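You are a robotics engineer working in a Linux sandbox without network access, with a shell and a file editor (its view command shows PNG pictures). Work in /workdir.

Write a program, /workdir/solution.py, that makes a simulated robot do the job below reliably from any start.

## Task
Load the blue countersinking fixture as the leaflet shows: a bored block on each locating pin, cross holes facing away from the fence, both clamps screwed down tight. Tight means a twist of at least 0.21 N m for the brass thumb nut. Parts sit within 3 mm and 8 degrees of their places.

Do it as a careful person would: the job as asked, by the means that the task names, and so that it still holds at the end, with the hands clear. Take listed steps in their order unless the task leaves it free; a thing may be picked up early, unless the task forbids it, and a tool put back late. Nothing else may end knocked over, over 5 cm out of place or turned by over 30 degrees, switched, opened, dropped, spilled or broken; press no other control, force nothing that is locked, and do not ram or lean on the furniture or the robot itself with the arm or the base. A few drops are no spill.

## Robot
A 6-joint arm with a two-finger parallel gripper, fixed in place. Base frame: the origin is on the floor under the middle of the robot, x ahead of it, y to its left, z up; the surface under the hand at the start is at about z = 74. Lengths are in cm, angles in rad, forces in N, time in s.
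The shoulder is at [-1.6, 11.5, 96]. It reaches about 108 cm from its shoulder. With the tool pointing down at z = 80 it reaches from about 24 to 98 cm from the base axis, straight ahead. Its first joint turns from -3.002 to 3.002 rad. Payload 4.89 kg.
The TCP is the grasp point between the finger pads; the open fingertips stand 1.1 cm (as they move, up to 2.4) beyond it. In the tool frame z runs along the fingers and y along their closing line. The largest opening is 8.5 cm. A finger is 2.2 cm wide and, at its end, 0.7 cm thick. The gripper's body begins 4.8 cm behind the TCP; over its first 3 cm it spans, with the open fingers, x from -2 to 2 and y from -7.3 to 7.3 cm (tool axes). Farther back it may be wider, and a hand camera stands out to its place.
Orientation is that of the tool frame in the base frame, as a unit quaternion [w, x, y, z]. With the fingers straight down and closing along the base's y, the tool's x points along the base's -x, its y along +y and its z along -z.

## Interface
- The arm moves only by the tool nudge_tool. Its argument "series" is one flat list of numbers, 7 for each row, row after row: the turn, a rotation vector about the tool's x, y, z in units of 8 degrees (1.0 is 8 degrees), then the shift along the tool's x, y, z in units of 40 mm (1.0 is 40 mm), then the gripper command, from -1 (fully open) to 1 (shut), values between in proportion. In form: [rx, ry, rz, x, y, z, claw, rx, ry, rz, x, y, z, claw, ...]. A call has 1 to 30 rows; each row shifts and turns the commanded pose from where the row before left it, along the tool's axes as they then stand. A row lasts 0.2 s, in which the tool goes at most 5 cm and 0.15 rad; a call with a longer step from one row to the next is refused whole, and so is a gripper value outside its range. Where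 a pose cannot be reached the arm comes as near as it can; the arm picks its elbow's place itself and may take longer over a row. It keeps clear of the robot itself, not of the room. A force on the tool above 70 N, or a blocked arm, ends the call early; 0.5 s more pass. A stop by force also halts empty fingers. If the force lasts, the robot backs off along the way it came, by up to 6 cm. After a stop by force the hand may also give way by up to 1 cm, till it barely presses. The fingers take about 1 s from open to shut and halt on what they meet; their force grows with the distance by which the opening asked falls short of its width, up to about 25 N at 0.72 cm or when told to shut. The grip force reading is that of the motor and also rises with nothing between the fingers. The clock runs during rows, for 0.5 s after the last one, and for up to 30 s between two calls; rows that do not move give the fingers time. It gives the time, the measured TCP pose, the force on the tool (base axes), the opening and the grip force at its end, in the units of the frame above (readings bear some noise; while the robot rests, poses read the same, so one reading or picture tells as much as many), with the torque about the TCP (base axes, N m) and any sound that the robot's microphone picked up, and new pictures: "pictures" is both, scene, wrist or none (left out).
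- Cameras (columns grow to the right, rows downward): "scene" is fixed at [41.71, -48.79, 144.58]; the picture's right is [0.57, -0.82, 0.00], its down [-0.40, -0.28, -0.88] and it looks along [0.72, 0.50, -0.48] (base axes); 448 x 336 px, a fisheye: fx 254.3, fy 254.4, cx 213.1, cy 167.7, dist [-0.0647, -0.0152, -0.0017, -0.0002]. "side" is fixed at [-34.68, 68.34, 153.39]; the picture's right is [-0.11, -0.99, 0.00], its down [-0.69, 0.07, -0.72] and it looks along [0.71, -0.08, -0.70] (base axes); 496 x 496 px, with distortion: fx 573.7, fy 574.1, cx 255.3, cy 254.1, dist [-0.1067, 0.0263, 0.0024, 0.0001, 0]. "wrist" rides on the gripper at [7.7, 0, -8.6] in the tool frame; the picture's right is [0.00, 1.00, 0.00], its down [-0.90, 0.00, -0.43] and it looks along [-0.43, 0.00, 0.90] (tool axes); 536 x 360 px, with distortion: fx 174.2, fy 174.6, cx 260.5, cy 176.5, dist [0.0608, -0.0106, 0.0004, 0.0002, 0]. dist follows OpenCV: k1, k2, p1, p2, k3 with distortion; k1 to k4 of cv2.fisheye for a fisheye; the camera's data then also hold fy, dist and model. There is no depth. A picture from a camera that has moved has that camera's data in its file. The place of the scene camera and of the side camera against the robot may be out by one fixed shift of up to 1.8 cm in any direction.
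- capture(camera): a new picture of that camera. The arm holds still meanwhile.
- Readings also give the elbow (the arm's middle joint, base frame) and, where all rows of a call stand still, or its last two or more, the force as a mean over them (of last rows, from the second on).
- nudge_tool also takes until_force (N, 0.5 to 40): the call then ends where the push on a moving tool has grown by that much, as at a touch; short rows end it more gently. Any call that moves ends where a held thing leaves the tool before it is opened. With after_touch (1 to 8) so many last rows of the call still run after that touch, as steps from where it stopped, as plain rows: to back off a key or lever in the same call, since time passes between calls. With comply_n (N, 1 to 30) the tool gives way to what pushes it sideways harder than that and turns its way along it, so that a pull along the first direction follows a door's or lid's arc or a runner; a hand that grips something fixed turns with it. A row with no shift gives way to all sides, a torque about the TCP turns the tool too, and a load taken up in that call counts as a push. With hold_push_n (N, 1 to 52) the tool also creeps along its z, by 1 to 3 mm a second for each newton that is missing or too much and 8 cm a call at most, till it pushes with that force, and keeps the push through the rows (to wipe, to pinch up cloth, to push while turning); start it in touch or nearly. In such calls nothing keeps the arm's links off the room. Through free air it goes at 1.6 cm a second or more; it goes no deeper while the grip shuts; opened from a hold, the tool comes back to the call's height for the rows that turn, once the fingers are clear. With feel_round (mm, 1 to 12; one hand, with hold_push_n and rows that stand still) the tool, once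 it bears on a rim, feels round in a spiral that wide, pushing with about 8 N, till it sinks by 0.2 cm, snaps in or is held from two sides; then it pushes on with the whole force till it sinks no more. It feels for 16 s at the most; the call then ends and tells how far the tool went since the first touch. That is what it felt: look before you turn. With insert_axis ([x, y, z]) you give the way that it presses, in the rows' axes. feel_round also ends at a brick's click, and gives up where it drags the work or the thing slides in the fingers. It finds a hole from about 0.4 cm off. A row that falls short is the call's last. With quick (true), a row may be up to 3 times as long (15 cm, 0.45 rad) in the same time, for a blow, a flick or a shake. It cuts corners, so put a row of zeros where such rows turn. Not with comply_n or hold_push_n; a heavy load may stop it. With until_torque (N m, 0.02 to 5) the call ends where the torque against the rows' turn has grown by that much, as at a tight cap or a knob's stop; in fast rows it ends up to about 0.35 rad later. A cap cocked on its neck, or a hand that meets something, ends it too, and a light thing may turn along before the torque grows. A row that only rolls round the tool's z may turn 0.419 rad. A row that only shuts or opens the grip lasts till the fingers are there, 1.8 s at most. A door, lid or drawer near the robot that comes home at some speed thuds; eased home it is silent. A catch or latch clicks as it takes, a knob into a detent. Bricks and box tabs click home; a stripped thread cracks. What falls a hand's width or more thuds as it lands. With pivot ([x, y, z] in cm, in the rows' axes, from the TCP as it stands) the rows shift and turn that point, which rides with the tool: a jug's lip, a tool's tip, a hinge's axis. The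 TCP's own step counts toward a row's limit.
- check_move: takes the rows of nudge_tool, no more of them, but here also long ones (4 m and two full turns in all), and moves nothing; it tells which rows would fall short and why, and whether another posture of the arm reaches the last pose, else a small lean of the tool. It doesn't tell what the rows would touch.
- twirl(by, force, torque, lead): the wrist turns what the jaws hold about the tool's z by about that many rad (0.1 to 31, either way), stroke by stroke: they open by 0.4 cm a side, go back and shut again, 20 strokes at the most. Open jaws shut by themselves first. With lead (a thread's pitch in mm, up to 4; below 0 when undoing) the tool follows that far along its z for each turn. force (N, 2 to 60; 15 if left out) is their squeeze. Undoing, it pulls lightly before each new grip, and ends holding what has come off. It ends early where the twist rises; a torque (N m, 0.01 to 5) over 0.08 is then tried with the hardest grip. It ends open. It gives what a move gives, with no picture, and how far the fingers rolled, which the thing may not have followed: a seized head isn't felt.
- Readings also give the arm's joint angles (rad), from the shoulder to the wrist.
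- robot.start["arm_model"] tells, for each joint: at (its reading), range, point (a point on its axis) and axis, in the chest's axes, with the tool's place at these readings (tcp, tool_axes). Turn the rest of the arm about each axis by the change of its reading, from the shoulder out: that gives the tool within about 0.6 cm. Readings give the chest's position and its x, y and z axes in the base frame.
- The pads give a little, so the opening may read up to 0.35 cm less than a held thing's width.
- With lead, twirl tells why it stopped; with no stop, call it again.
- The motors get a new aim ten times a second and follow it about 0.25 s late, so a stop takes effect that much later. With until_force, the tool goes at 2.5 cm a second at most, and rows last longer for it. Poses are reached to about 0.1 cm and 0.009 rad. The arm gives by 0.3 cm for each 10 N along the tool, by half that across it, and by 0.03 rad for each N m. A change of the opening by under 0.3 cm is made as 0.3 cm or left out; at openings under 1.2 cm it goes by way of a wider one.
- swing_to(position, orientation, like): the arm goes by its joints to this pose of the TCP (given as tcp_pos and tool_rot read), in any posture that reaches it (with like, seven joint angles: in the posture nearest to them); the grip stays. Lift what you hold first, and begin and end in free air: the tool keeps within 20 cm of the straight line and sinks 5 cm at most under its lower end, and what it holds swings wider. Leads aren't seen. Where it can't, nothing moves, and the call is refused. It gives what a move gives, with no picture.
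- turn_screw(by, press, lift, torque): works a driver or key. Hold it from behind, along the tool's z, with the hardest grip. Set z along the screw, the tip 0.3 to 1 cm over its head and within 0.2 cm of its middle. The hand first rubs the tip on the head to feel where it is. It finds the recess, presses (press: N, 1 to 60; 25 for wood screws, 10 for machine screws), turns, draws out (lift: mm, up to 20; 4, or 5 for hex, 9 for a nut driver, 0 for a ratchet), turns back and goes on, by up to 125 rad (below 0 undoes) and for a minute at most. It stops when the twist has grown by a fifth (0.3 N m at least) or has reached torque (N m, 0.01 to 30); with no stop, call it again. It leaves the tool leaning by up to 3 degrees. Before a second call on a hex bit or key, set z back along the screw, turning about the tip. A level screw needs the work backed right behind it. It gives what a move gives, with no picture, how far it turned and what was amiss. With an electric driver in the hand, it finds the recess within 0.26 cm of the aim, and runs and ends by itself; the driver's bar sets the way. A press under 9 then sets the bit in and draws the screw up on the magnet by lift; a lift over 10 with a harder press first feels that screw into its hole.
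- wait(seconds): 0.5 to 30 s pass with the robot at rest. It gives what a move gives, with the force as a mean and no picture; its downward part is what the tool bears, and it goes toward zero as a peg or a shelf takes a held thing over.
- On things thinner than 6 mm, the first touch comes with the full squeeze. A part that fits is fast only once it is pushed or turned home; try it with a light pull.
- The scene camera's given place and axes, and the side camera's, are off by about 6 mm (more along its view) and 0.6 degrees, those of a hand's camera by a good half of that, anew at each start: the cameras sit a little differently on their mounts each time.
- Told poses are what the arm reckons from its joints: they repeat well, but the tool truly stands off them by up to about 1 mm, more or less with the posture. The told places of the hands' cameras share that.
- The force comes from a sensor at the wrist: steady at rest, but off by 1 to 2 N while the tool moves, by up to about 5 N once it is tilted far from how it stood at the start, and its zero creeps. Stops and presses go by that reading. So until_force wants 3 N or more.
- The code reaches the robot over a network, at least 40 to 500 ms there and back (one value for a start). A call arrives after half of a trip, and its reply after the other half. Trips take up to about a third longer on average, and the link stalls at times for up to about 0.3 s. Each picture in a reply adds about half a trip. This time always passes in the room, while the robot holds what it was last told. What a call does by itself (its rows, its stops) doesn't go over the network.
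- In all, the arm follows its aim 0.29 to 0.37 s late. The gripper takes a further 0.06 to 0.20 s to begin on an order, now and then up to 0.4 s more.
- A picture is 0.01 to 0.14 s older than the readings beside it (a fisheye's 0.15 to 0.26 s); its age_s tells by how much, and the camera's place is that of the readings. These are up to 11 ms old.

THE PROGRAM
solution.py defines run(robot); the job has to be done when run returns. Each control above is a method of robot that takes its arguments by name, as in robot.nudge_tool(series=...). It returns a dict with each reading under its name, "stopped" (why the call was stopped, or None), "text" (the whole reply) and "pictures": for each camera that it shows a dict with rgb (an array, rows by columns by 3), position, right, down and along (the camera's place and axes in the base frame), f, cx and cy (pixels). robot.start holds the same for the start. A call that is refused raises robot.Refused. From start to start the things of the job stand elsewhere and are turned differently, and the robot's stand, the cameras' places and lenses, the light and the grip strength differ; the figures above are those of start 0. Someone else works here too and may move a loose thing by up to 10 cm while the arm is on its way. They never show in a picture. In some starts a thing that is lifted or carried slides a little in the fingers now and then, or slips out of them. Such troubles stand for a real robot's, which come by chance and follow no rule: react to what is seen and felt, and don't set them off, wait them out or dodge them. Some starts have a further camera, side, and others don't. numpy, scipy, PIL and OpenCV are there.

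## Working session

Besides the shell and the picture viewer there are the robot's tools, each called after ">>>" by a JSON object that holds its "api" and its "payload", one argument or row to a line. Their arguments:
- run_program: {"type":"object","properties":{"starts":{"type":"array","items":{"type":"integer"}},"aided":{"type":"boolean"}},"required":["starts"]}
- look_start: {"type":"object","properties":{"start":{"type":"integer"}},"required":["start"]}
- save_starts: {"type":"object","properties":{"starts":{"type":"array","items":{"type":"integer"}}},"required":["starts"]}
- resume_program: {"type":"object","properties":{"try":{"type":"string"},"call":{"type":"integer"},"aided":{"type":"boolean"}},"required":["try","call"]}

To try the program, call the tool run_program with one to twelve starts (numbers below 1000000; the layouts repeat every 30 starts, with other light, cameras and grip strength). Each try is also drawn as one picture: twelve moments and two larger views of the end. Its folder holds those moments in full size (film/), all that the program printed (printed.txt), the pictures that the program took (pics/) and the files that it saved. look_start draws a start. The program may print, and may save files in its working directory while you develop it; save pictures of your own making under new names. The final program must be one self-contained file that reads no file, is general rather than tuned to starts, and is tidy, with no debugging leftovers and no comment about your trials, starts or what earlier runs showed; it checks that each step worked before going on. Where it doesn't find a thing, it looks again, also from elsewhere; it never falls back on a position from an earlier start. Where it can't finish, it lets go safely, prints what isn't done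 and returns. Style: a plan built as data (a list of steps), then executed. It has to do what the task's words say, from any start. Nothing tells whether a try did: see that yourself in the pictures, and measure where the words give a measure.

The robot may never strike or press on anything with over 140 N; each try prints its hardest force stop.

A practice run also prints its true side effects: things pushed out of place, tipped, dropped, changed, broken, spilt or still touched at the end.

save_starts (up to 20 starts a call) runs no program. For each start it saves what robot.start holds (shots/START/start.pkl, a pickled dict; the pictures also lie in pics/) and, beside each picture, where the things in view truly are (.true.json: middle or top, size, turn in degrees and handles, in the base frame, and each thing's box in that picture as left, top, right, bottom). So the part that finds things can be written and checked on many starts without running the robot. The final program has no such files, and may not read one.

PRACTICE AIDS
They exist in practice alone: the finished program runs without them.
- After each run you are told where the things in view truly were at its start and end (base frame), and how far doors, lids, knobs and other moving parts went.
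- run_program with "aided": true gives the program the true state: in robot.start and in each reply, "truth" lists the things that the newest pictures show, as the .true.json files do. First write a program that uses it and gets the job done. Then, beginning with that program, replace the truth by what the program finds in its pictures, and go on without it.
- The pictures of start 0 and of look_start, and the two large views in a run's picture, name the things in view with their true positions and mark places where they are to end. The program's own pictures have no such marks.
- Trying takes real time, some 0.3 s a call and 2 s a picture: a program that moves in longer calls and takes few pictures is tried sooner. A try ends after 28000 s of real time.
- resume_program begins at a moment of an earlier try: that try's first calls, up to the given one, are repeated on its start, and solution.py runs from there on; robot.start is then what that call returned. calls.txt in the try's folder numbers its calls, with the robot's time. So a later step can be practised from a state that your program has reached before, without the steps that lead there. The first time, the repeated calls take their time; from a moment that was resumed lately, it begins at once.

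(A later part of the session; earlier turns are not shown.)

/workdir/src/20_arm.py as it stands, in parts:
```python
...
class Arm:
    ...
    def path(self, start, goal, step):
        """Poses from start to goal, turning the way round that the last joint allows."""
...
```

>>> {"api": "run_program", "payload": {
  "starts": [0,9,23,27],
  "aided": true
}}

```text
start 0: the program ran to its end; ended at 88 s after 32 calls; force stops 0; side effects: none; picture: runs/007_start0/film.png
truly, at the start (base frame, cm): locating pin middle [55.9, 51.2, 76.0], turned -109.0 degrees; bored steel block middle [24.0, 88.9, 75.8], turned 87.0 degrees; locating pin middle [23.3, 73.3, 76.0], turned -13.0 degrees; bored steel block middle [17.2, 63.7, 75.8], turned -22.0 degrees; locating pin middle [43.7, 72.7, 75.2], turned -41.0 degrees; bored steel block middle [23.7, 52.0, 75.8], turned 51.0 degrees; locating pin middle [10.8, 77.8, 76.0], turned 125.0 degrees; bored steel block middle [32.7, 81.7, 75.8], turned -160.0 degrees; bridge clamp middle [75.6, 54.1, 75.0], turned -108.0 degrees; thick washer middle [63.5, 55.7, 74.2], turned 41.0 degrees; bridge clamp middle [40.6, 33.1, 75.0], turned 41.0 degrees; thick washer middle [28.8, 43.1, 74.2], turned -170.0 degrees; brass thumb nut middle [56.5, 62.1, 74.8], turned 36.0 degrees; brass thumb nut middle [51.8, 37.3, 74.8], turned -20.0 degrees; locating pin stand middle [30.9, 54.9, 75.0], turned -45.0 degrees
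truly, at the end (base frame, cm): locating pin middle [55.9, 51.2, 76.0], turned -109.0 degrees; bored steel block middle [24.0, 88.9, 75.8], turned 87.0 degrees; locating pin middle [23.3, 73.3, 76.0], turned -13.0 degrees; bored steel block middle [17.2, 63.7, 75.8], turned -22.0 degrees; locating pin middle [43.7, 72.7, 75.2], turned -41.0 degrees; bored steel block middle [23.7, 52.0, 75.8], turned 51.0 degrees; locating pin middle [10.8, 77.8, 76.0], turned 125.0 degrees; bored steel block middle [32.7, 81.7, 75.8], turned -160.0 degrees; bridge clamp middle [75.6, 54.1, 75.0], turned -108.0 degrees; thick washer middle [63.5, 55.7, 74.2], turned 41.0 degrees; bridge clamp middle [40.6, 33.1, 75.0], turned 41.0 degrees; thick washer middle [28.8, 43.1, 74.2], turned -170.0 degrees; brass thumb nut middle [56.5, 62.1, 74.8], turned 36.0 degrees; brass thumb nut middle [51.8, 37.3, 74.8], turned -20.0 degrees; fixture leaflet middle [56.8, 83.2, 87.3], turned -45.0 degrees; blue pillar middle [86.1, 20.3, 76.4], turned -45.0 degrees
fixture [39.74 63.77 73.98] -45.037371292427245 mount [-0.46 -0.22  0.23] [-0.06  0.02  0.12] miss 0.06607211106101712
locating pin stand [  0.03 -12.52   1.02] [16.8, 4.8, 2.0] -45.0
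fixture leaflet [-1.69 25.81 13.32] [42.0, 19.3, 26.5] -45.0
14 parts
t 87.5
cpu 1.5

start 9: the program ran to its end; ended at 91 s after 32 calls; force stops 0; side effects: none; picture: runs/007_start9/film.png
truly, at the start (base frame, cm): locating pin middle [54.7, 65.5, 76.0], turned 3.0 degrees; bored steel block middle [13.2, 75.9, 75.8], turned -145.0 degrees; locating pin middle [48.7, 75.2, 76.0], turned -138.0 degrees; bored steel block middle [27.2, 88.7, 75.8], turned -57.0 degrees; locating pin middle [21.0, 78.7, 76.0], turned -53.0 degrees; bored steel block middle [14.2, 85.4, 75.8], turned 114.0 degrees; locating pin middle [59.4, 70.2, 76.0], turned -11.0 degrees; bored steel block middle [33.9, 47.3, 75.8], turned -12.0 degrees; bridge clamp middle [16.4, 66.0, 75.0], turned 3.0 degrees; thick washer middle [27.9, 74.3, 74.2], turned -120.0 degrees; bridge clamp middle [42.4, 76.7, 75.0], turned -35.0 degrees; thick washer middle [51.2, 69.4, 74.2], turned -163.0 degrees; brass thumb nut middle [39.2, 62.5, 74.8], turned 33.0 degrees; brass thumb nut middle [55.8, 52.7, 74.8], turned 124.0 degrees; steel axle middle [71.2, 19.6, 78.4], turned -45.0 degrees; steel axle middle [74.0, 16.8, 78.4], turned -45.0 degrees
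truly, at the end (base frame, cm): locating pin middle [54.7, 65.5, 76.0], turned 3.0 degrees; bored steel block middle [13.2, 75.9, 75.8], turned -145.0 degrees; locating pin middle [48.7, 75.2, 76.0], turned -138.0 degrees; bored steel block middle [27.2, 88.7, 75.8], turned -57.0 degrees; locating pin middle [21.0, 78.7, 76.0], turned -53.0 degrees; bored steel block middle [14.2, 85.4, 75.8], turned 114.0 degrees; locating pin middle [59.4, 70.2, 76.0], turned -11.0 degrees; bored steel block middle [33.9, 47.3, 75.8], turned -12.0 degrees; bridge clamp middle [16.4, 66.0, 75.0], turned 3.0 degrees; thick washer middle [27.9, 74.3, 74.2], turned -120.0 degrees; bridge clamp middle [42.4, 76.7, 75.0], turned -35.0 degrees; thick washer middle [51.2, 69.4, 74.2], turned -163.0 degrees; brass thumb nut middle [39.2, 62.5, 74.8], turned 33.0 degrees; brass thumb nut middle [55.8, 52.7, 74.8], turned 124.0 degrees; locating pin stand middle [27.4, 65.5, 75.0], turned -45.0 degrees
fixture [36.09 74.36 73.86] -45.02917151877783 mount [-0.03  0.03  0.16] [-0.37  0.01 -0.24] miss 0.06022967535271562
locating pin stand [  0.13 -12.41   1.14] [16.8, 4.8, 2.0] -45.0
fixture leaflet [-8.94 22.52 13.44] [42.0, 19.3, 26.5] -44.0
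14 parts
t 90.8
cpu 1.4

start 23: the program ran to its end; ended at 95 s after 32 calls; force stops 0; side effects: none; picture: runs/007_start23/film.png
truly, at the start (base frame, cm): locating pin middle [65.3, -62.4, 76.0], turned 117.0 degrees; bored steel block middle [41.7, -45.7, 75.8], turned 63.0 degrees; locating pin middle [27.1, -61.7, 76.0], turned -180.0 degrees; bored steel block middle [38.2, -35.6, 75.8], turned -50.0 degrees; locating pin middle [28.8, -42.7, 76.0], turned -128.0 degrees; bored steel block middle [51.7, -57.5, 75.8], turned -18.0 degrees; locating pin middle [34.4, -46.9, 76.0], turned -28.0 degrees; bored steel block middle [18.5, -48.4, 75.8], turned -178.0 degrees; bridge clamp middle [9.8, -60.8, 75.0], turned -58.0 degrees; thick washer middle [39.1, -72.8, 74.2], turned 1.0 degrees; bridge clamp middle [15.2, -86.4, 75.0], turned 130.0 degrees; thick washer middle [15.8, -79.9, 74.2], turned -117.0 degrees; brass thumb nut middle [45.3, -65.3, 74.8], turned 12.0 degrees; brass thumb nut middle [31.8, -79.4, 74.8], turned 33.0 degrees; locating pin stand middle [23.1, -55.6, 75.0], turned -135.0 degrees; black air line middle [52.7, -25.9, 74.3]
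truly, at the end (base frame, cm): locating pin middle [65.3, -62.4, 76.0], turned 117.0 degrees; bored steel block middle [41.7, -45.7, 75.8], turned 63.0 degrees; locating pin middle [27.1, -61.7, 76.0], turned -180.0 degrees; bored steel block middle [38.2, -35.6, 75.8], turned -50.0 degrees; locating pin middle [28.8, -42.7, 76.0], turned -128.0 degrees; bored steel block middle [51.7, -57.5, 75.8], turned -18.0 degrees; locating pin middle [34.4, -46.9, 76.0], turned -28.0 degrees; bored steel block middle [18.5, -48.4, 75.8], turned -178.0 degrees; bridge clamp middle [9.8, -60.8, 75.0], turned -58.0 degrees; thick washer middle [39.1, -72.8, 74.2], turned 1.0 degrees; bridge clamp middle [15.2, -86.4, 75.0], turned 130.0 degrees; thick washer middle [15.8, -79.9, 74.2], turned -117.0 degrees; brass thumb nut middle [45.3, -65.3, 74.8], turned 12.0 degrees; brass thumb nut middle [31.8, -79.4, 74.8], turned 33.0 degrees; fixture leaflet middle [48.8, -83.0, 87.3], turned -136.0 degrees; locating pin stand middle [23.1, -55.6, 75.0], turned -135.0 degrees
fixture [ 31.99 -64.47  73.93] -135.09175225898252 mount [-0.06 -0.07  0.32] [ 0.25 -0.13  0.26] miss 0.04365813813389252
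locating pin stand [  0.04 -12.56   1.07] [16.8, 4.8, 2.0] -135.0
fixture leaflet [ 1.18 24.99 13.37] [42.0, 19.3, 26.5] -136.0
14 parts
t 94.3
cpu 1.5

start 27: the program crashed; ended at 10 s after 5 calls; force stops 0; side effects: none; picture: runs/007_start27/film.png
truly, at the start (base frame, cm): locating pin middle [49.5, 52.5, 75.2], turned -139.0 degrees; bored steel block middle [24.1, 87.7, 75.8], turned -79.0 degrees; locating pin middle [36.6, 82.5, 76.0], turned -114.0 degrees; bored steel block middle [13.6, 69.7, 75.8], turned -135.0 degrees; locating pin middle [50.0, 49.3, 76.0], turned -179.0 degrees; bored steel block middle [10.1, 75.9, 75.8], turned -63.0 degrees; locating pin middle [6.3, 69.1, 76.0], turned -76.0 degrees; bored steel block middle [41.5, 74.2, 75.8], turned 150.0 degrees; bridge clamp middle [57.3, 55.3, 75.0], turned -102.0 degrees; thick washer middle [51.7, 43.3, 74.2], turned 75.0 degrees; bridge clamp middle [43.7, 45.3, 75.0], turned 173.0 degrees; thick washer middle [25.5, 51.1, 74.2], turned 125.0 degrees; brass thumb nut middle [48.6, 68.9, 74.8], turned 82.0 degrees; brass thumb nut middle [39.1, 55.7, 74.8], turned -130.0 degrees
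truly, at the end (base frame, cm): locating pin middle [49.5, 52.5, 75.2], turned -139.0 degrees; bored steel block middle [24.1, 87.7, 75.8], turned -79.0 degrees; locating pin middle [36.6, 82.5, 76.0], turned -114.0 degrees; bored steel block middle [13.6, 69.7, 75.8], turned -135.0 degrees; locating pin middle [50.0, 49.3, 76.0], turned -179.0 degrees; bored steel block middle [10.1, 75.9, 75.8], turned -63.0 degrees; locating pin middle [6.3, 69.1, 76.0], turned -76.0 degrees; bored steel block middle [41.5, 74.2, 75.8], turned 150.0 degrees; bridge clamp middle [57.3, 55.3, 75.0], turned -102.0 degrees; thick washer middle [51.7, 43.3, 74.2], turned 75.0 degrees; bridge clamp middle [43.7, 45.3, 75.0], turned 173.0 degrees; thick washer middle [25.5, 51.1, 74.2], turned 125.0 degrees; brass thumb nut middle [48.6, 68.9, 74.8], turned 82.0 degrees; brass thumb nut middle [39.1, 55.7, 74.8], turned -130.0 degrees
cpu 0.7
Traceback (most recent call last):
  File "solution.py", line 540, in run
    _run(rec)
    ~~~~^^^^^
  File "solution.py", line 491, in run
    f = find_fixture(arm, eye)
  File "solution.py", line 485, in find_fixture
    raise Trouble("no fixture")
<run_path>.Trouble: no fixture
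```

```bash
cd /workdir; cat > dev/rec.py <<'E'
"""helpers to read recorded tries"""
import sys,pickle,cv2,numpy as np
def load(path):
    L=pickle.load(open(path+'/rec.pkl','rb'))
    for name,kw,r in L:
        for c,p in r.get('pictures',{}).items():
            if p['rgb'].ndim<3: p['rgb']=cv2.imdecode(p['rgb'],cv2.IMREAD_COLOR)
    return L
def pics(L): return [(i,r) for i,(n,k,r) in enumerate(L) if r.get('pictures')]
def sheet(ims,nc,name='/workdir/tmp/m.png'):
    ims=list(ims)
    while len(ims)%nc: ims.append(ims[0]*0)
    cv2.imwrite(name,np.vstack([np.hstack(ims[i:i+nc]) for i in range(0,len(ims),nc)]))
if __name__=='__main__':
    L=load(sys.argv[1]); P=pics(L)
    idx=eval(sys.argv[2]) if sys.argv[2]!='all' else [i for i,r in P]
    nc=int(sys.argv[3]); sc=float(sys.argv[4]); crop=eval(sys.argv[5]) if len(sys.argv)>5 else None
    ims=[]
    for i,r in P:
        if i not in idx: continue
        im=r['pictures']['wrist']['rgb'][:,:,::-1].copy()
        if crop: im=im[crop[1]:crop[3],crop[0]:crop[2]]
        im=cv2.resize(im,None,fx=sc,fy=sc,interpolation=cv2.INTER_CUBIC)
        cv2.putText(im,str(i),(5,20),0,0.6,(0,0,255),2); ims.append(im)
    sheet(ims,nc)
E
python3 dev/rec.py runs/007_start27 all 3 1
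```

```text
(no output)
```

View /workdir/tmp/m.png

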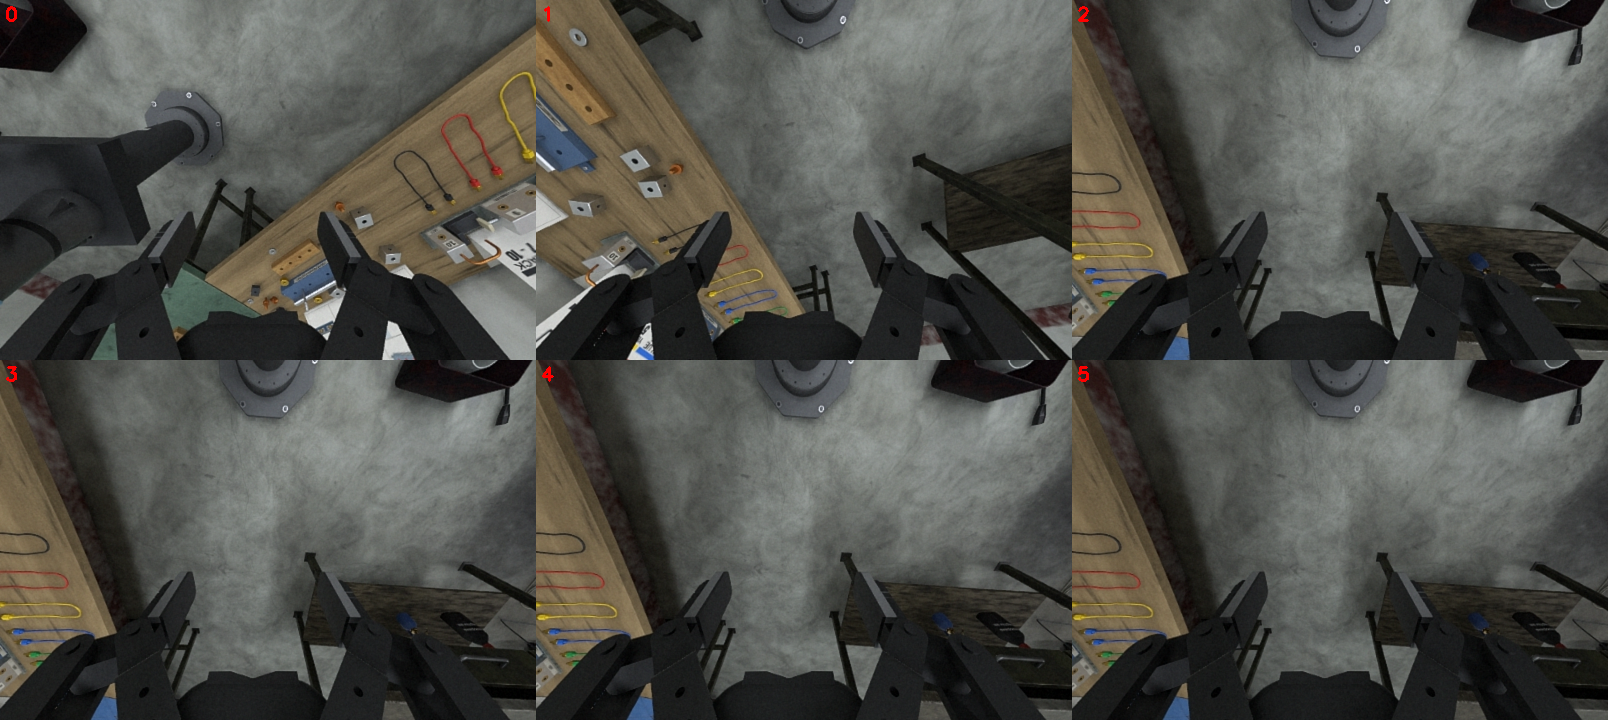

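```bash
cd /workdir; python3 - <<'E'
import sys; sys.path.insert(0,'dev')
from rec import *
L=load('runs/007_start27')
for n,k,r in L: print(n,len(k.get('series',[]))/7,r['t'],r['tcp_pos'],r['joint angles'],r.get('stopped'),(r.get('text') or '')[:300])
E
cat runs/007_start27/calls.txt | cut -c1-300
```

```text
start 0.0 0.0 [-14.15, 46.65, 108.36] [1.712, 0.005, 0.0, 1.717, 1.724, 1.571, 1.714] None t: 0.0
tcp_pos: [-14.15, 46.65, 108.36]
tool_rot: [0.0, 0.001, 1.0, 0.0]
force: [0.0, 0.0, 0.0]
torque: [0.0, 0.0, 0.0]
width: 8.52
finger_force: 0.0
joint angles: [1.712, 0.005, 0.0, 1.717, 1.724, 1.571, 1.714]
elbow: [5.3, 0.2, 138.48]
chest position: [-0.0, 0.01, 95.98]
chest axes: [[1.0, 0.0, 0.
nudge_tool 17.0 4.2 [-15.81, 50.48, 105.96] [1.733, 0.119, 0.0, 1.658, 1.777, 1.573, -0.248] None t: 4.2
tcp_pos: [-15.81, 50.48, 105.96]
tool_rot: [0.0, 0.836, -0.548, 0.001]
force: [-0.2, 0.2, -0.2]
mean force: [-0.22, 0.24, -0.42]
torque: [-0.03, -0.06, -0.02]
width: 8.52
finger_force: 0.0
joint angles: [1.733, 0.119, 0.0, 1.658, 1.777, 1.573, -0.248]
elbow: [4.5, 4.8, 138.19]
joints allow a 
nudge_tool 12.0 6.5 [-33.02, 34.24, 105.95] [2.161, 0.044, 0.0, 1.74, 1.784, 1.571, -0.253] None t: 6.5
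tcp_pos: [-33.02, 34.24, 105.95]
tool_rot: [0.0, 0.935, -0.356, 0.001]
force: [0.9, 0.0, -0.3]
torque: [-0.01, 0.1, -0.03]
width: 8.52
finger_force: 0.0
joint angles: [2.161, 0.044, 0.0, 1.74, 1.784, 1.571, -0.253]
elbow: [4.39, 1.2, 138.52]
out of reach, approached as far as the arm can: row
nudge_tool 17.0 7.5 [-32.96, 34.3, 105.96] [2.157, 0.044, 0.0, 1.74, 1.782, 1.571, -0.255] None t: 7.5
tcp_pos: [-32.96, 34.3, 105.96]
tool_rot: [0.001, 0.934, -0.357, 0.0]
force: [0.1, -0.2, -0.5]
torque: [0.03, 0.0, -0.02]
width: 8.52
finger_force: 0.1
joint angles: [2.157, 0.044, 0.0, 1.74, 1.782, 1.571, -0.255]
elbow: [4.39, 1.2, 138.52]
out of reach, approached as far as the arm can: row 
nudge_tool 15.0 8.6 [-32.96, 34.3, 105.96] [2.159, 0.044, 0.0, 1.74, 1.782, 1.571, -0.255] None t: 8.6
tcp_pos: [-32.96, 34.3, 105.96]
tool_rot: [0.001, 0.935, -0.356, 0.0]
force: [0.2, 0.0, -0.2]
torque: [0.0, 0.01, -0.02]
width: 8.52
finger_force: 0.0
joint angles: [2.159, 0.044, 0.0, 1.74, 1.782, 1.571, -0.255]
elbow: [4.39, 1.2, 138.52]
out of reach, approached as far as the arm can: row 1
nudge_tool 24.0 9.6 [-32.96, 34.3, 105.96] [2.159, 0.044, 0.0, 1.74, 1.782, 1.571, -0.255] None t: 9.6
tcp_pos: [-32.96, 34.3, 105.96]
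tool_rot: [0.001, 0.934, -0.357, 0.0]
force: [0.2, 0.0, -0.3]
torque: [0.01, 0.01, -0.03]
width: 8.52
finger_force: 0.1
joint angles: [2.159, 0.044, 0.0, 1.74, 1.782, 1.571, -0.255]
elbow: [4.39, 1.2, 138.52]
out of reach, approached as far as the arm can: row 
1 4.2 s nudge_tool
2 6.5 s nudge_tool
3 7.5 s nudge_tool
4 8.6 s nudge_tool
5 9.6 s nudge_tool
```

```bash
cd /workdir; python3 - <<'E'
import sys; sys.path.insert(0,'dev')
from rec import *
L=load('runs/007_start27')
for n,k,r in L[1:4]: print(r['text'][r['text'].index('elbow'):], list(r.keys()))
import glob,collections
for d in glob.glob('runs/007*'):
    for n,k,r in load(d)[1:]:
        t=r['text']; x=t[t.index('elbow'):].split('\n')[1:]
        if x and d[-2:]!='27': print(d,x)
E
```

```text
elbow: [4.5, 4.8, 138.19]
joints allow a turn about the tool's z of: [3.316, -2.793]
chest position: [-0.0, 0.01, 95.98]
chest axes: [[1.0, 0.0, 0.0], [0.0, 1.0, 0.0], [0.0, 0.0, 1.0]] ['stopped', 'text', 't', 'tcp_pos', 'tool_rot', 'force', 'mean force', 'torque', 'width', 'finger_force', 'joint angles', 'elbow', "joints allow a turn about the tool's z of", 'chest position', 'chest axes', 'truth', 'pictures']
elbow: [4.39, 1.2, 138.52]
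out of reach, approached as far as the arm can: row 7 (row 7: the arm would meet the robot's body; short by 2.7 cm and 0.052 rad)
joints allow a turn about the tool's z of: [3.316, -2.793]
chest position: [-0.0, 0.01, 95.98]
chest axes: [[1.0, 0.0001, 0.0], [-0.0001, 1.0, 0.0], [0.0, 0.0, 1.0]] ['stopped', 'text', 't', 'tcp_pos', 'tool_rot', 'force', 'torque', 'width', 'finger_force', 'joint angles', 'elbow', 'out of reach, approached as far as the arm can', "joints allow a turn about the tool's z of", 'chest position', 'chest axes', 'truth', 'pictures']
elbow: [4.39, 1.2, 138.52]
out of reach, approached as far as the arm can: row 1 (row 1: the arm would meet the robot's body; short by 3.7 cm and 0.07 rad)
joints allow a turn about the tool's z of: [3.316, -2.793]
chest position: [-0.0, 0.01, 95.98]
chest axes: [[1.0, 0.0, 0.0], [0.0, 1.0, 0.0], [0.0, 0.0, 1.0]] ['stopped', 'text', 't', 'tcp_pos', 'tool_rot', 'force', 'torque', 'width', 'finger_force', 'joint angles', 'elbow', 'out of reach, approached as far as the arm can', "joints allow a turn about the tool's z of", 'chest position', 'chest axes', 'truth', 'pictures']
runs/007_start9 ["joints allow a turn about the tool's z of: [3.316, -2.793]", 'chest position: [0.01, 0.01, 95.99]', 'chest axes: [[1.0, 0.0, 0.0], [0.0, 1.0, 0.0], [0.0, 0.0, 1.0]]']
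runs/007_start9 ["joints allow a turn about the tool's z of: [2.793, -3.142]", 'chest position: [0.01, 0.01, 95.99]', 'chest axes: [[1.0, 0.0, 0.0], [0.0, 1.0, 0.0], [0.0, 0.0, 1.0]]']
runs/007_start9 ["joints allow a turn about the tool's z of: [2.793, -3.316]", 'chest position: [0.01, 0.01, 95.99]', 'chest axes: [[1.0, 0.0, 0.0], [0.0, 1.0, 0.0], [0.0, 0.0, 1.0]]']
runs/007_start9 ["joints allow a turn about the tool's z of: [2.793, -3.142]", 'chest position: [0.01, 0.01, 95.99]', 'chest axes: [[1.0, 0.0, 0.0], [0.0, 1.0, 0.0], [0.0, 0.0, 1.0]]']
runs/007_start9 ["joints allow a turn about the tool's z of: [2.793, -3.316]", 'chest position: [0.01, 0.01, 95.99]', 'chest axes: [[1.0, 0.0, 0.0], [0.0, 1.0, 0.0], [0.0, 0.0, 1.0]]']
runs/007_start9 ["joints allow a turn about the tool's z of: [2.793, -3.142]", 'chest position: [0.01, 0.01, 95.99]', 'chest axes: [[1.0, 0.0, 0.0], [0.0, 1.0, 0.0], [0.0, 0.0, 1.0]]']
runs/007_start9 ["joints allow a turn about the tool's z of: [4.189, -1.745]", 'chest position: [0.01, 0.01, 95.99]', 'chest axes: [[1.0, 0.0, 0.0], [0.0, 1.0, 0.0], [0.0, 0.0, 1.0]]']
runs/007_start9 ["joints allow a turn about the tool's z of: [1.222, -4.712]", 'chest position: [0.01, 0.01, 95.99]', 'chest axes: [[1.0, 0.0, 0.0], [0.0, 1.0, 0.0], [0.0, 0.0, 1.0]]']
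runs/007_start9 ["joints allow a turn about the tool's z of: [2.793, -3.316]", 'chest position: [0.01, 0.01, 95.99]', 'chest axes: [[1.0, 0.0, 0.0], [0.0, 1.0, 0.0], [0.0, 0.0, 1.0]]']
runs/007_start9 ["joints allow a turn about the tool's z of: [2.967, -2.967]", 'chest position: [0.01, 0.01, 95.99]', 'chest axes: [[1.0, 0.0, 0.0], [0.0, 1.0, 0.0], [0.0, 0.0, 1.0]]']
runs/007_start9 ["joints allow a turn about the tool's z of: [2.967, -2.967]", 'chest position: [0.01, 0.01, 95.99]', 'chest axes: [[1.0, 0.0, 0.0], [0.0, 1.0, 0.0], [0.0, 0.0, 1.0]]']
runs/007_start9 ["joints allow a turn about the tool's z of: [2.793, -3.142]", 'chest position: [0.01, 0.01, 95.99]', 'chest axes: [[1.0, 0.0001, 0.0], [-0.0001, 1.0, 0.0], [0.0, 0.0, 1.0]]']
runs/007_start9 ["joints allow a turn about the tool's z of: [2.443, -3.491]", 'chest position: [0.01, 0.01, 95.99]', 'chest axes: [[1.0, 0.0001, 0.0], [-0.0001, 1.0, 0.0], [0.0, 0.0, 1.0]]']
runs/007_start9 ["joints allow a turn about the tool's z of: [2.443, -3.491]", 'chest position: [0.01, 0.01, 95.99]', 'chest axes: [[1.0, 0.0, 0.0], [0.0, 1.0, 0.0], [0.0, 0.0, 1.0]]']
runs/007_start9 ["joints allow a turn about the tool's z of: [2.967, -2.967]", 'chest position: [0.01, 0.01, 95.99]', 'chest axes: [[1.0, 0.0, 0.0], [0.0, 1.0, 0.0], [0.0, 0.0, 1.0]]']
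runs/007_start9 ["joints allow a turn about the tool's z of: [1.92, -4.189]", 'chest position: [0.01, 0.01, 95.99]', 'chest axes: [[1.0, 0.0, 0.0], [0.0, 1.0, 0.0], [0.0, 0.0, 1.0]]']
runs/007_start9 ["joints allow a turn about the tool's z of: [2.618, -3.491]", 'chest position: [0.01, 0.01, 95.99]', 'chest axes: [[1.0, 0.0, 0.0], [0.0, 1.0, 0.0], [0.0, 0.0, 1.0]]']
runs/007_start9 ["joints allow a turn about the tool's z of: [3.142, -2.793]", 'chest position: [0.01, 0.01, 95.99]', 'chest axes: [[1.0, 0.0, 0.0], [0.0, 1.0, 0.0], [0.0, 0.0, 1.0]]']
runs/007_start9 ["joints allow a turn about the tool's z of: [2.269, -3.84]", 'chest position: [0.01, 0.01, 95.99]', 'chest axes: [[1.0, 0.0, 0.0], [0.0, 1.0, 0.0], [0.0, 0.0, 1.0]]']
runs/007_start9 ["joints allow a turn about the tool's z of: [3.142, -2.967]", 'chest position: [0.01, 0.01, 95.99]', 'chest axes: [[1.0, 0.0, 0.0], [0.0, 1.0, 0.0], [0.0, 0.0, 1.0]]']
runs/007_start9 ["joints allow a turn about the tool's z of: [1.92, -4.189]", 'chest position: [0.01, 0.01, 95.99]', 'chest axes: [[1.0, 0.0, 0.0], [0.0, 1.0, 0.0], [0.0, 0.0, 1.0]]']
runs/007_start9 ["joints allow a turn about the tool's z of: [3.142, -2.793]", 'chest position: [0.01, 0.01, 95.99]', 'chest axes: [[1.0, 0.0, 0.0], [0.0, 1.0, 0.0], [0.0, 0.0, 1.0]]']
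runs/007_start9 ["joints allow a turn about the tool's z of: [1.92, -4.014]", 'chest position: [0.01, 0.01, 95.99]', 'chest axes: [[1.0, 0.0, 0.0], [0.0, 1.0, 0.0], [0.0, 0.0, 1.0]]']
runs/007_start9 ["joints allow a turn about the tool's z of: [3.316, -2.793]", 'chest position: [0.01, 0.01, 95.99]', 'chest axes: [[1.0, 0.0, 0.0], [0.0, 1.0, 0.0], [0.0, 0.0, 1.0]]']
runs/007_start9 ["joints allow a turn about the tool's z of: [2.618, -3.316]", 'chest position: [0.01, 0.01, 95.99]', 'chest axes: [[1.0, 0.0, 0.0], [0.0, 1.0, 0.0], [0.0, 0.0, 1.0]]']
runs/007_start9 ["joints allow a turn about the tool's z of: [2.793, -3.142]", 'chest position: [0.01, 0.01, 95.99]', 'chest axes: [[1.0, 0.0, 0.0], [0.0, 1.0, 0.0], [0.0, 0.0, 1.0]]']
runs/007_start9 ["joints allow a turn about the tool's z of: [3.316, -2.618]", 'chest position: [0.01, 0.01, 95.99]', 'chest axes: [[1.0, 0.0, 0.0], [0.0, 1.0, 0.0], [0.0, 0.0, 1.0]]']
runs/007_start9 ["joints allow a turn about the tool's z of: [2.967, -3.142]", 'chest position: [0.01, 0.01, 95.99]', 'chest axes: [[1.0, 0.0, 0.0], [0.0, 1.0, 0.0], [0.0, 0.0, 1.0]]']
runs/007_start9 ["joints allow a turn about the tool's z of: [3.142, -2.793]", 'chest position: [0.01, 0.01, 95.99]', 'chest axes: [[1.0, 0.0, 0.0], [0.0, 1.0, 0.0], [0.0, 0.0, 1.0]]']
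runs/007_start9 ["joints allow a turn about the tool's z of: [2.443, -3.491]", 'chest position: [0.01, 0.01, 95.99]', 'chest axes: [[1.0, 0.0, 0.0], [0.0, 1.0, 0.0], [0.0, 0.0, 1.0]]']
runs/007_start9 ["joints allow a turn about the tool's z of: [3.491, -2.443]", 'chest position: [0.01, 0.01, 95.99]', 'chest axes: [[1.0, 0.0, 0.0], [0.0, 1.0, 0.0], [0.0, 0.0, 1.0]]']
runs/007_start9 ["joints allow a turn about the tool's z of: [2.443, -3.665]", 'chest position: [0.01, 0.01, 95.99]', 'chest axes: [[1.0, 0.0, 0.0], [0.0, 1.0, 0.0], [0.0, 0.0, 1.0]]']
runs/007_start23 ["joints allow a turn about the tool's z of: [3.316, -2.793]", 'chest position: [-0.0, -0.02, 95.99]', 'chest axes: [[1.0, 0.0, 0.0], [0.0, 1.0, 0.0], [0.0, 0.0, 1.0]]']
runs/007_start23 ["joints allow a turn about the tool's z of: [3.665, -2.443]", 'chest position: [-0.0, -0.02, 95.99]', 'chest axes: [[1.0, 0.0, 0.0], [0.0, 1.0, 0.0], [0.0, 0.0, 1.0]]']
runs/007_start23 ["joints allow a turn about the tool's z of: [3.665, -2.443]", 'chest position: [-0.0, -0.02, 95.99]', 'chest axes: [[1.0, 0.0, 0.0], [0.0, 1.0, 0.0], [0.0, 0.0, 1.0]]']
runs/007_start23 ["joints allow a turn about the tool's z of: [3.665, -2.443]", 'chest position: [-0.0, -0.02, 95.99]', 'chest axes: [[1.0, 0.0, 0.0], [0.0, 1.0, 0.0], [0.0, 0.0, 1.0]]']
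runs/007_start23 ["joints allow a turn about the tool's z of: [3.665, -2.269]", 'chest position: [-0.0, -0.02, 95.99]', 'chest axes: [[1.0, 0.0, 0.0], [0.0, 1.0, 0.0], [0.0, 0.0, 1.0]]']
runs/007_start23 ["joints allow a turn about the tool's z of: [3.491, -2.443]", 'chest position: [-0.0, -0.02, 95.99]', 'chest axes: [[1.0, 0.0, 0.0], [0.0, 1.0, 0.0], [0.0, 0.0, 1.0]]']
runs/007_start23 ["joints allow a turn about the tool's z of: [5.061, -0.873]", 'chest position: [-0.0, -0.02, 95.99]', 'chest axes: [[1.0, 0.0, 0.0], [0.0, 1.0, 0.0], [0.0, 0.0, 1.0]]']
runs/007_start23 ["joints allow a turn about the tool's z of: [2.094, -3.84]", 'chest position: [-0.0, -0.02, 95.99]', 'chest axes: [[1.0, 0.0, 0.0], [0.0, 1.0, 0.0], [0.0, 0.0, 1.0]]']
runs/007_start23 ["joints allow a turn about the tool's z of: [3.665, -2.269]", 'chest position: [-0.0, -0.02, 95.99]', 'chest axes: [[1.0, 0.0, 0.0], [0.0, 1.0, 0.0], [0.0, 0.0, 1.0]]']
runs/007_start23 ["joints allow a turn about the tool's z of: [3.84, -2.094]", 'chest position: [-0.0, -0.02, 95.99]', 'chest axes: [[1.0, -0.0001, 0.0], [0.0001, 1.0, 0.0], [0.0, 0.0, 1.0]]']
runs/007_start23 ["joints allow a turn about the tool's z of: [3.84, -2.269]", 'chest position: [-0.0, -0.02, 95.99]', 'chest axes: [[1.0, 0.0, 0.0], [0.0, 1.0, 0.0], [0.0, 0.0, 1.0]]']
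runs/007_start23 ["joints allow a turn about the tool's z of: [3.491, -2.443]", 'chest position: [-0.0, -0.02, 95.99]', 'chest axes: [[1.0, 0.0, 0.0], [0.0, 1.0, 0.0], [0.0, 0.0, 1.0]]']
runs/007_start23 ["joints allow a turn about the tool's z of: [3.316, -2.793]", 'chest position: [-0.0, -0.02, 95.99]', 'chest axes: [[1.0, 0.0001, 0.0], [-0.0001, 1.0, 0.0], [0.0, 0.0, 1.0]]']
runs/007_start23 ["joints allow a turn about the tool's z of: [3.316, -2.618]", 'chest position: [-0.0, -0.02, 95.99]', 'chest axes: [[1.0, 0.0, 0.0], [0.0, 1.0, 0.0], [0.0, 0.0, 1.0]]']
runs/007_start23 ["joints allow a turn about the tool's z of: [4.014, -2.094]", 'chest position: [-0.0, -0.02, 95.99]', 'chest axes: [[1.0, 0.0, 0.0], [0.0, 1.0, 0.0], [0.0, 0.0, 1.0]]']
runs/007_start23 ["joints allow a turn about the tool's z of: [2.793, -3.142]", 'chest position: [-0.0, -0.02, 95.99]', 'chest axes: [[1.0, 0.0, 0.0], [0.0, 1.0, 0.0], [0.0, 0.0, 1.0]]']
runs/007_start23 ["joints allow a turn about the tool's z of: [3.491, -2.443]", 'chest position: [-0.0, -0.02, 95.99]', 'chest axes: [[1.0, 0.0, 0.0], [0.0, 1.0, 0.0], [0.0, 0.0, 1.0]]']
runs/007_start23 ["joints allow a turn about the tool's z of: [4.014, -1.92]", 'chest position: [-0.0, -0.02, 95.99]', 'chest axes: [[1.0, 0.0, 0.0], [0.0, 1.0, 0.0], [0.0, 0.0, 1.0]]']
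runs/007_start23 ["joints allow a turn about the tool's z of: [4.363, -1.571]", 'chest position: [-0.0, -0.02, 95.99]', 'chest axes: [[1.0, 0.0, 0.0], [0.0, 1.0, 0.0], [0.0, 0.0, 1.0]]']
runs/007_start23 ["joints allow a turn about the tool's z of: [3.142, -2.793]", 'chest position: [-0.0, -0.02, 95.99]', 'chest axes: [[1.0, 0.0, 0.0], [0.0, 1.0, 0.0], [0.0, 0.0, 1.0]]']
runs/007_start23 ["joints allow a turn about the tool's z of: [3.665, -2.443]", 'chest position: [-0.0, -0.02, 95.99]', 'chest axes: [[1.0, 0.0, 0.0], [0.0, 1.0, 0.0], [0.0, 0.0, 1.0]]']
runs/007_start23 ["joints allow a turn about the tool's z of: [4.189, -1.92]", 'chest position: [-0.0, -0.02, 95.99]', 'chest axes: [[1.0, 0.0, 0.0], [0.0, 1.0, 0.0], [0.0, 0.0, 1.0]]']
runs/007_start23 ["joints allow a turn about the tool's z of: [3.316, -2.618]", 'chest position: [-0.0, -0.02, 95.99]', 'chest axes: [[1.0, 0.0, 0.0], [0.0, 1.0, 0.0], [0.0, 0.0, 1.0]]']
runs/007_start23 ["joints allow a turn about the tool's z of: [3.316, -2.618]", 'chest position: [-0.0, -0.02, 95.99]', 'chest axes: [[1.0, 0.0001, 0.0], [-0.0001, 1.0, 0.0], [0.0, 0.0, 1.0]]']
runs/007_start23 ["joints allow a turn about the tool's z of: [3.84, -2.094]", 'chest position: [-0.0, -0.02, 95.99]', 'chest axes: [[1.0, 0.0, 0.0], [0.0, 1.0, 0.0], [0.0, 0.0, 1.0]]']
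runs/007_start23 ["joints allow a turn about the tool's z of: [2.618, -3.316]", 'chest position: [-0.0, -0.02, 95.99]', 'chest axes: [[1.0, 0.0, 0.0], [0.0, 1.0, 0.0], [0.0, 0.0, 1.0]]']
runs/007_start23 ["joints allow a turn about the tool's z of: [3.665, -2.443]", 'chest position: [-0.0, -0.02, 95.99]', 'chest axes: [[1.0, 0.0, 0.0], [0.0, 1.0, 0.0], [0.0, 0.0, 1.0]]']
runs/007_start23 ["joints allow a turn about the tool's z of: [3.84, -2.094]", 'chest position: [-0.0, -0.02, 95.99]', 'chest axes: [[1.0, 0.0, 0.0], [0.0, 1.0, 0.0], [0.0, 0.0, 1.0]]']
runs/007_start23 ["joints allow a turn about the tool's z of: [2.793, -3.316]", 'chest position: [-0.0, -0.02, 95.99]', 'chest axes: [[1.0, 0.0, 0.0], [0.0, 1.0, 0.0], [0.0, 0.0, 1.0]]']
runs/007_start23 ["joints allow a turn about the tool's z of: [3.491, -2.443]", 'chest position: [-0.0, -0.02, 95.99]', 'chest axes: [[1.0, -0.0001, 0.0], [0.0001, 1.0, 0.0], [0.0, 0.0, 1.0]]']
runs/007_start23 ["joints allow a turn about the tool's z of: [3.84, -2.094]", 'chest position: [-0.0, -0.02, 95.99]', 'chest axes: [[1.0, -0.0001, 0.0], [0.0001, 1.0, 0.0], [0.0, 0.0, 1.0]]']
runs/007_start23 ["joints allow a turn about the tool's z of: [3.316, -2.618]", 'chest position: [-0.0, -0.02, 95.99]', 'chest axes: [[1.0, 0.0, 0.0], [0.0, 1.0, 0.0], [0.0, 0.0, 1.0]]']
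runs/007_start0 ["joints allow a turn about the tool's z of: [3.316, -2.793]", 'chest position: [0.02, -0.01, 96.0]', 'chest axes: [[1.0, 0.0, 0.0], [0.0, 1.0, 0.0], [0.0, 0.0, 1.0]]']
runs/007_start0 ["joints allow a turn about the tool's z of: [2.793, -3.142]", 'chest position: [0.02, -0.01, 96.0]', 'chest axes: [[1.0, 0.0, 0.0], [0.0, 1.0, 0.0], [0.0, 0.0, 1.0]]']
runs/007_start0 ["joints allow a turn about the tool's z of: [2.793, -3.142]", 'chest position: [0.02, -0.01, 96.0]', 'chest axes: [[1.0, 0.0, 0.0], [0.0, 1.0, 0.0], [0.0, 0.0, 1.0]]']
runs/007_start0 ["joints allow a turn about the tool's z of: [2.793, -3.142]", 'chest position: [0.02, -0.01, 96.0]', 'chest axes: [[1.0, 0.0, 0.0], [0.0, 1.0, 0.0], [0.0, 0.0, 1.0]]']
runs/007_start0 ["joints allow a turn about the tool's z of: [2.793, -3.142]", 'chest position: [0.02, -0.01, 96.0]', 'chest axes: [[1.0, 0.0, 0.0], [0.0, 1.0, 0.0], [0.0, 0.0, 1.0]]']
runs/007_start0 ["joints allow a turn about the tool's z of: [2.967, -3.142]", 'chest position: [0.02, -0.01, 96.0]', 'chest axes: [[1.0, 0.0, 0.0], [0.0, 1.0, 0.0], [0.0, 0.0, 1.0]]']
runs/007_start0 ["joints allow a turn about the tool's z of: [4.363, -1.571]", 'chest position: [0.02, -0.01, 96.0]', 'chest axes: [[1.0, 0.0, 0.0], [0.0, 1.0, 0.0], [0.0, 0.0, 1.0]]']
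runs/007_start0 ["joints allow a turn about the tool's z of: [1.396, -4.712]", 'chest position: [0.02, -0.01, 96.0]', 'chest axes: [[1.0, 0.0, 0.0], [0.0, 1.0, 0.0], [0.0, 0.0, 1.0]]']
runs/007_start0 ["joints allow a turn about the tool's z of: [2.793, -3.142]", 'chest position: [0.02, -0.01, 96.0]', 'chest axes: [[1.0, 0.0, 0.0], [0.0, 1.0, 0.0], [0.0, 0.0, 1.0]]']
runs/007_start0 ["joints allow a turn about the tool's z of: [3.142, -2.793]", 'chest position: [0.02, -0.01, 96.0]', 'chest axes: [[1.0, 0.0, 0.0], [0.0, 1.0, 0.0], [0.0, 0.0, 1.0]]']
runs/007_start0 ["joints allow a turn about the tool's z of: [3.142, -2.793]", 'chest position: [0.02, -0.01, 96.0]', 'chest axes: [[1.0, 0.0, 0.0], [0.0, 1.0, 0.0], [0.0, 0.0, 1.0]]']
runs/007_start0 ["joints allow a turn about the tool's z of: [2.967, -3.142]", 'chest position: [0.02, -0.01, 96.0]', 'chest axes: [[1.0, 0.0001, 0.0], [-0.0001, 1.0, 0.0], [0.0, 0.0, 1.0]]']
runs/007_start0 ["joints allow a turn about the tool's z of: [2.618, -3.316]", 'chest position: [0.02, -0.01, 96.0]', 'chest axes: [[1.0, 0.0001, 0.0], [-0.0001, 1.0, 0.0], [0.0, 0.0, 1.0]]']
runs/007_start0 ["joints allow a turn about the tool's z of: [2.618, -3.491]", 'chest position: [0.02, -0.01, 96.0]', 'chest axes: [[1.0, 0.0, 0.0], [0.0, 1.0, 0.0], [0.0, 0.0, 1.0]]']
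runs/007_start0 ["joints allow a turn about the tool's z of: [2.618, -3.316]", 'chest position: [0.02, -0.01, 96.0]', 'chest axes: [[1.0, 0.0, 0.0], [0.0, 1.0, 0.0], [0.0, 0.0, 1.0]]']
runs/007_start0 ["joints allow a turn about the tool's z of: [3.142, -2.793]", 'chest position: [0.02, -0.01, 96.0]', 'chest axes: [[1.0, 0.0, 0.0], [0.0, 1.0, 0.0], [0.0, 0.0, 1.0]]']
runs/007_start0 ["joints allow a turn about the tool's z of: [1.92, -4.014]", 'chest position: [0.02, -0.01, 96.0]', 'chest axes: [[1.0, 0.0, 0.0], [0.0, 1.0, 0.0], [0.0, 0.0, 1.0]]']
runs/007_start0 ["joints allow a turn about the tool's z of: [3.316, -2.618]", 'chest position: [0.02, -0.01, 96.0]', 'chest axes: [[1.0, 0.0, 0.0], [0.0, 1.0, 0.0], [0.0, 0.0, 1.0]]']
runs/007_start0 ["joints allow a turn about the tool's z of: [2.094, -3.84]", 'chest position: [0.02, -0.01, 96.0]', 'chest axes: [[1.0, 0.0, 0.0], [0.0, 1.0, 0.0], [0.0, 0.0, 1.0]]']
runs/007_start0 ["joints allow a turn about the tool's z of: [3.491, -2.618]", 'chest position: [0.02, -0.01, 96.0]', 'chest axes: [[1.0, 0.0, 0.0], [0.0, 1.0, 0.0], [0.0, 0.0, 1.0]]']
runs/007_start0 ["joints allow a turn about the tool's z of: [2.967, -2.967]", 'chest position: [0.02, -0.01, 96.0]', 'chest axes: [[1.0, 0.0, 0.0], [0.0, 1.0, 0.0], [0.0, 0.0, 1.0]]']
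runs/007_start0 ["joints allow a turn about the tool's z of: [3.84, -2.269]", 'chest position: [0.02, -0.01, 96.0]', 'chest axes: [[1.0, 0.0, 0.0], [0.0, 1.0, 0.0], [0.0, 0.0, 1.0]]']
runs/007_start0 ["joints allow a turn about the tool's z of: [2.967, -2.967]", 'chest position: [0.02, -0.01, 96.0]', 'chest axes: [[1.0, 0.0, 0.0], [0.0, 1.0, 0.0], [0.0, 0.0, 1.0]]']
runs/007_start0 ["joints allow a turn about the tool's z of: [3.142, -2.793]", 'chest position: [0.02, -0.01, 96.0]', 'chest axes: [[1.0, 0.0, 0.0], [0.0, 1.0, 0.0], [0.0, 0.0, 1.0]]']
runs/007_start0 ["joints allow a turn about the tool's z of: [3.316, -2.618]", 'chest position: [0.02, -0.01, 96.0]', 'chest axes: [[1.0, 0.0, 0.0], [0.0, 1.0, 0.0], [0.0, 0.0, 1.0]]']
runs/007_start0 ["joints allow a turn about the tool's z of: [2.793, -3.142]", 'chest position: [0.02, -0.01, 96.0]', 'chest axes: [[1.0, 0.0001, 0.0], [-0.0001, 1.0, 0.0], [0.0, 0.0, 1.0]]']
runs/007_start0 ["joints allow a turn about the tool's z of: [3.316, -2.618]", 'chest position: [0.02, -0.01, 96.0]', 'chest axes: [[1.0, 0.0, 0.0], [0.0, 1.0, 0.0], [0.0, 0.0, 1.0]]']
runs/007_start0 ["joints allow a turn about the tool's z of: [2.094, -3.84]", 'chest position: [0.02, -0.01, 96.0]', 'chest axes: [[1.0, 0.0, 0.0], [0.0, 1.0, 0.0], [0.0, 0.0, 1.0]]']
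runs/007_start0 ["joints allow a turn about the tool's z of: [3.142, -2.793]", 'chest position: [0.02, -0.01, 96.0]', 'chest axes: [[1.0, 0.0, 0.0], [0.0, 1.0, 0.0], [0.0, 0.0, 1.0]]']
runs/007_start0 ["joints allow a turn about the tool's z of: [1.92, -4.014]", 'chest position: [0.02, -0.01, 96.0]', 'chest axes: [[1.0, 0.0, 0.0], [0.0, 1.0, 0.0], [0.0, 0.0, 1.0]]']
runs/007_start0 ["joints allow a turn about the tool's z of: [2.443, -3.491]", 'chest position: [0.02, -0.01, 96.0]', 'chest axes: [[1.0, 0.0, 0.0], [0.0, 1.0, 0.0], [0.0, 0.0, 1.0]]']
runs/007_start0 ["joints allow a turn about the tool's z of: [2.793, -3.142]", 'chest position: [0.02, -0.01, 96.0]', 'chest axes: [[1.0, -0.0001, 0.0], [0.0001, 1.0, 0.0], [0.0, 0.0, 1.0]]']
```

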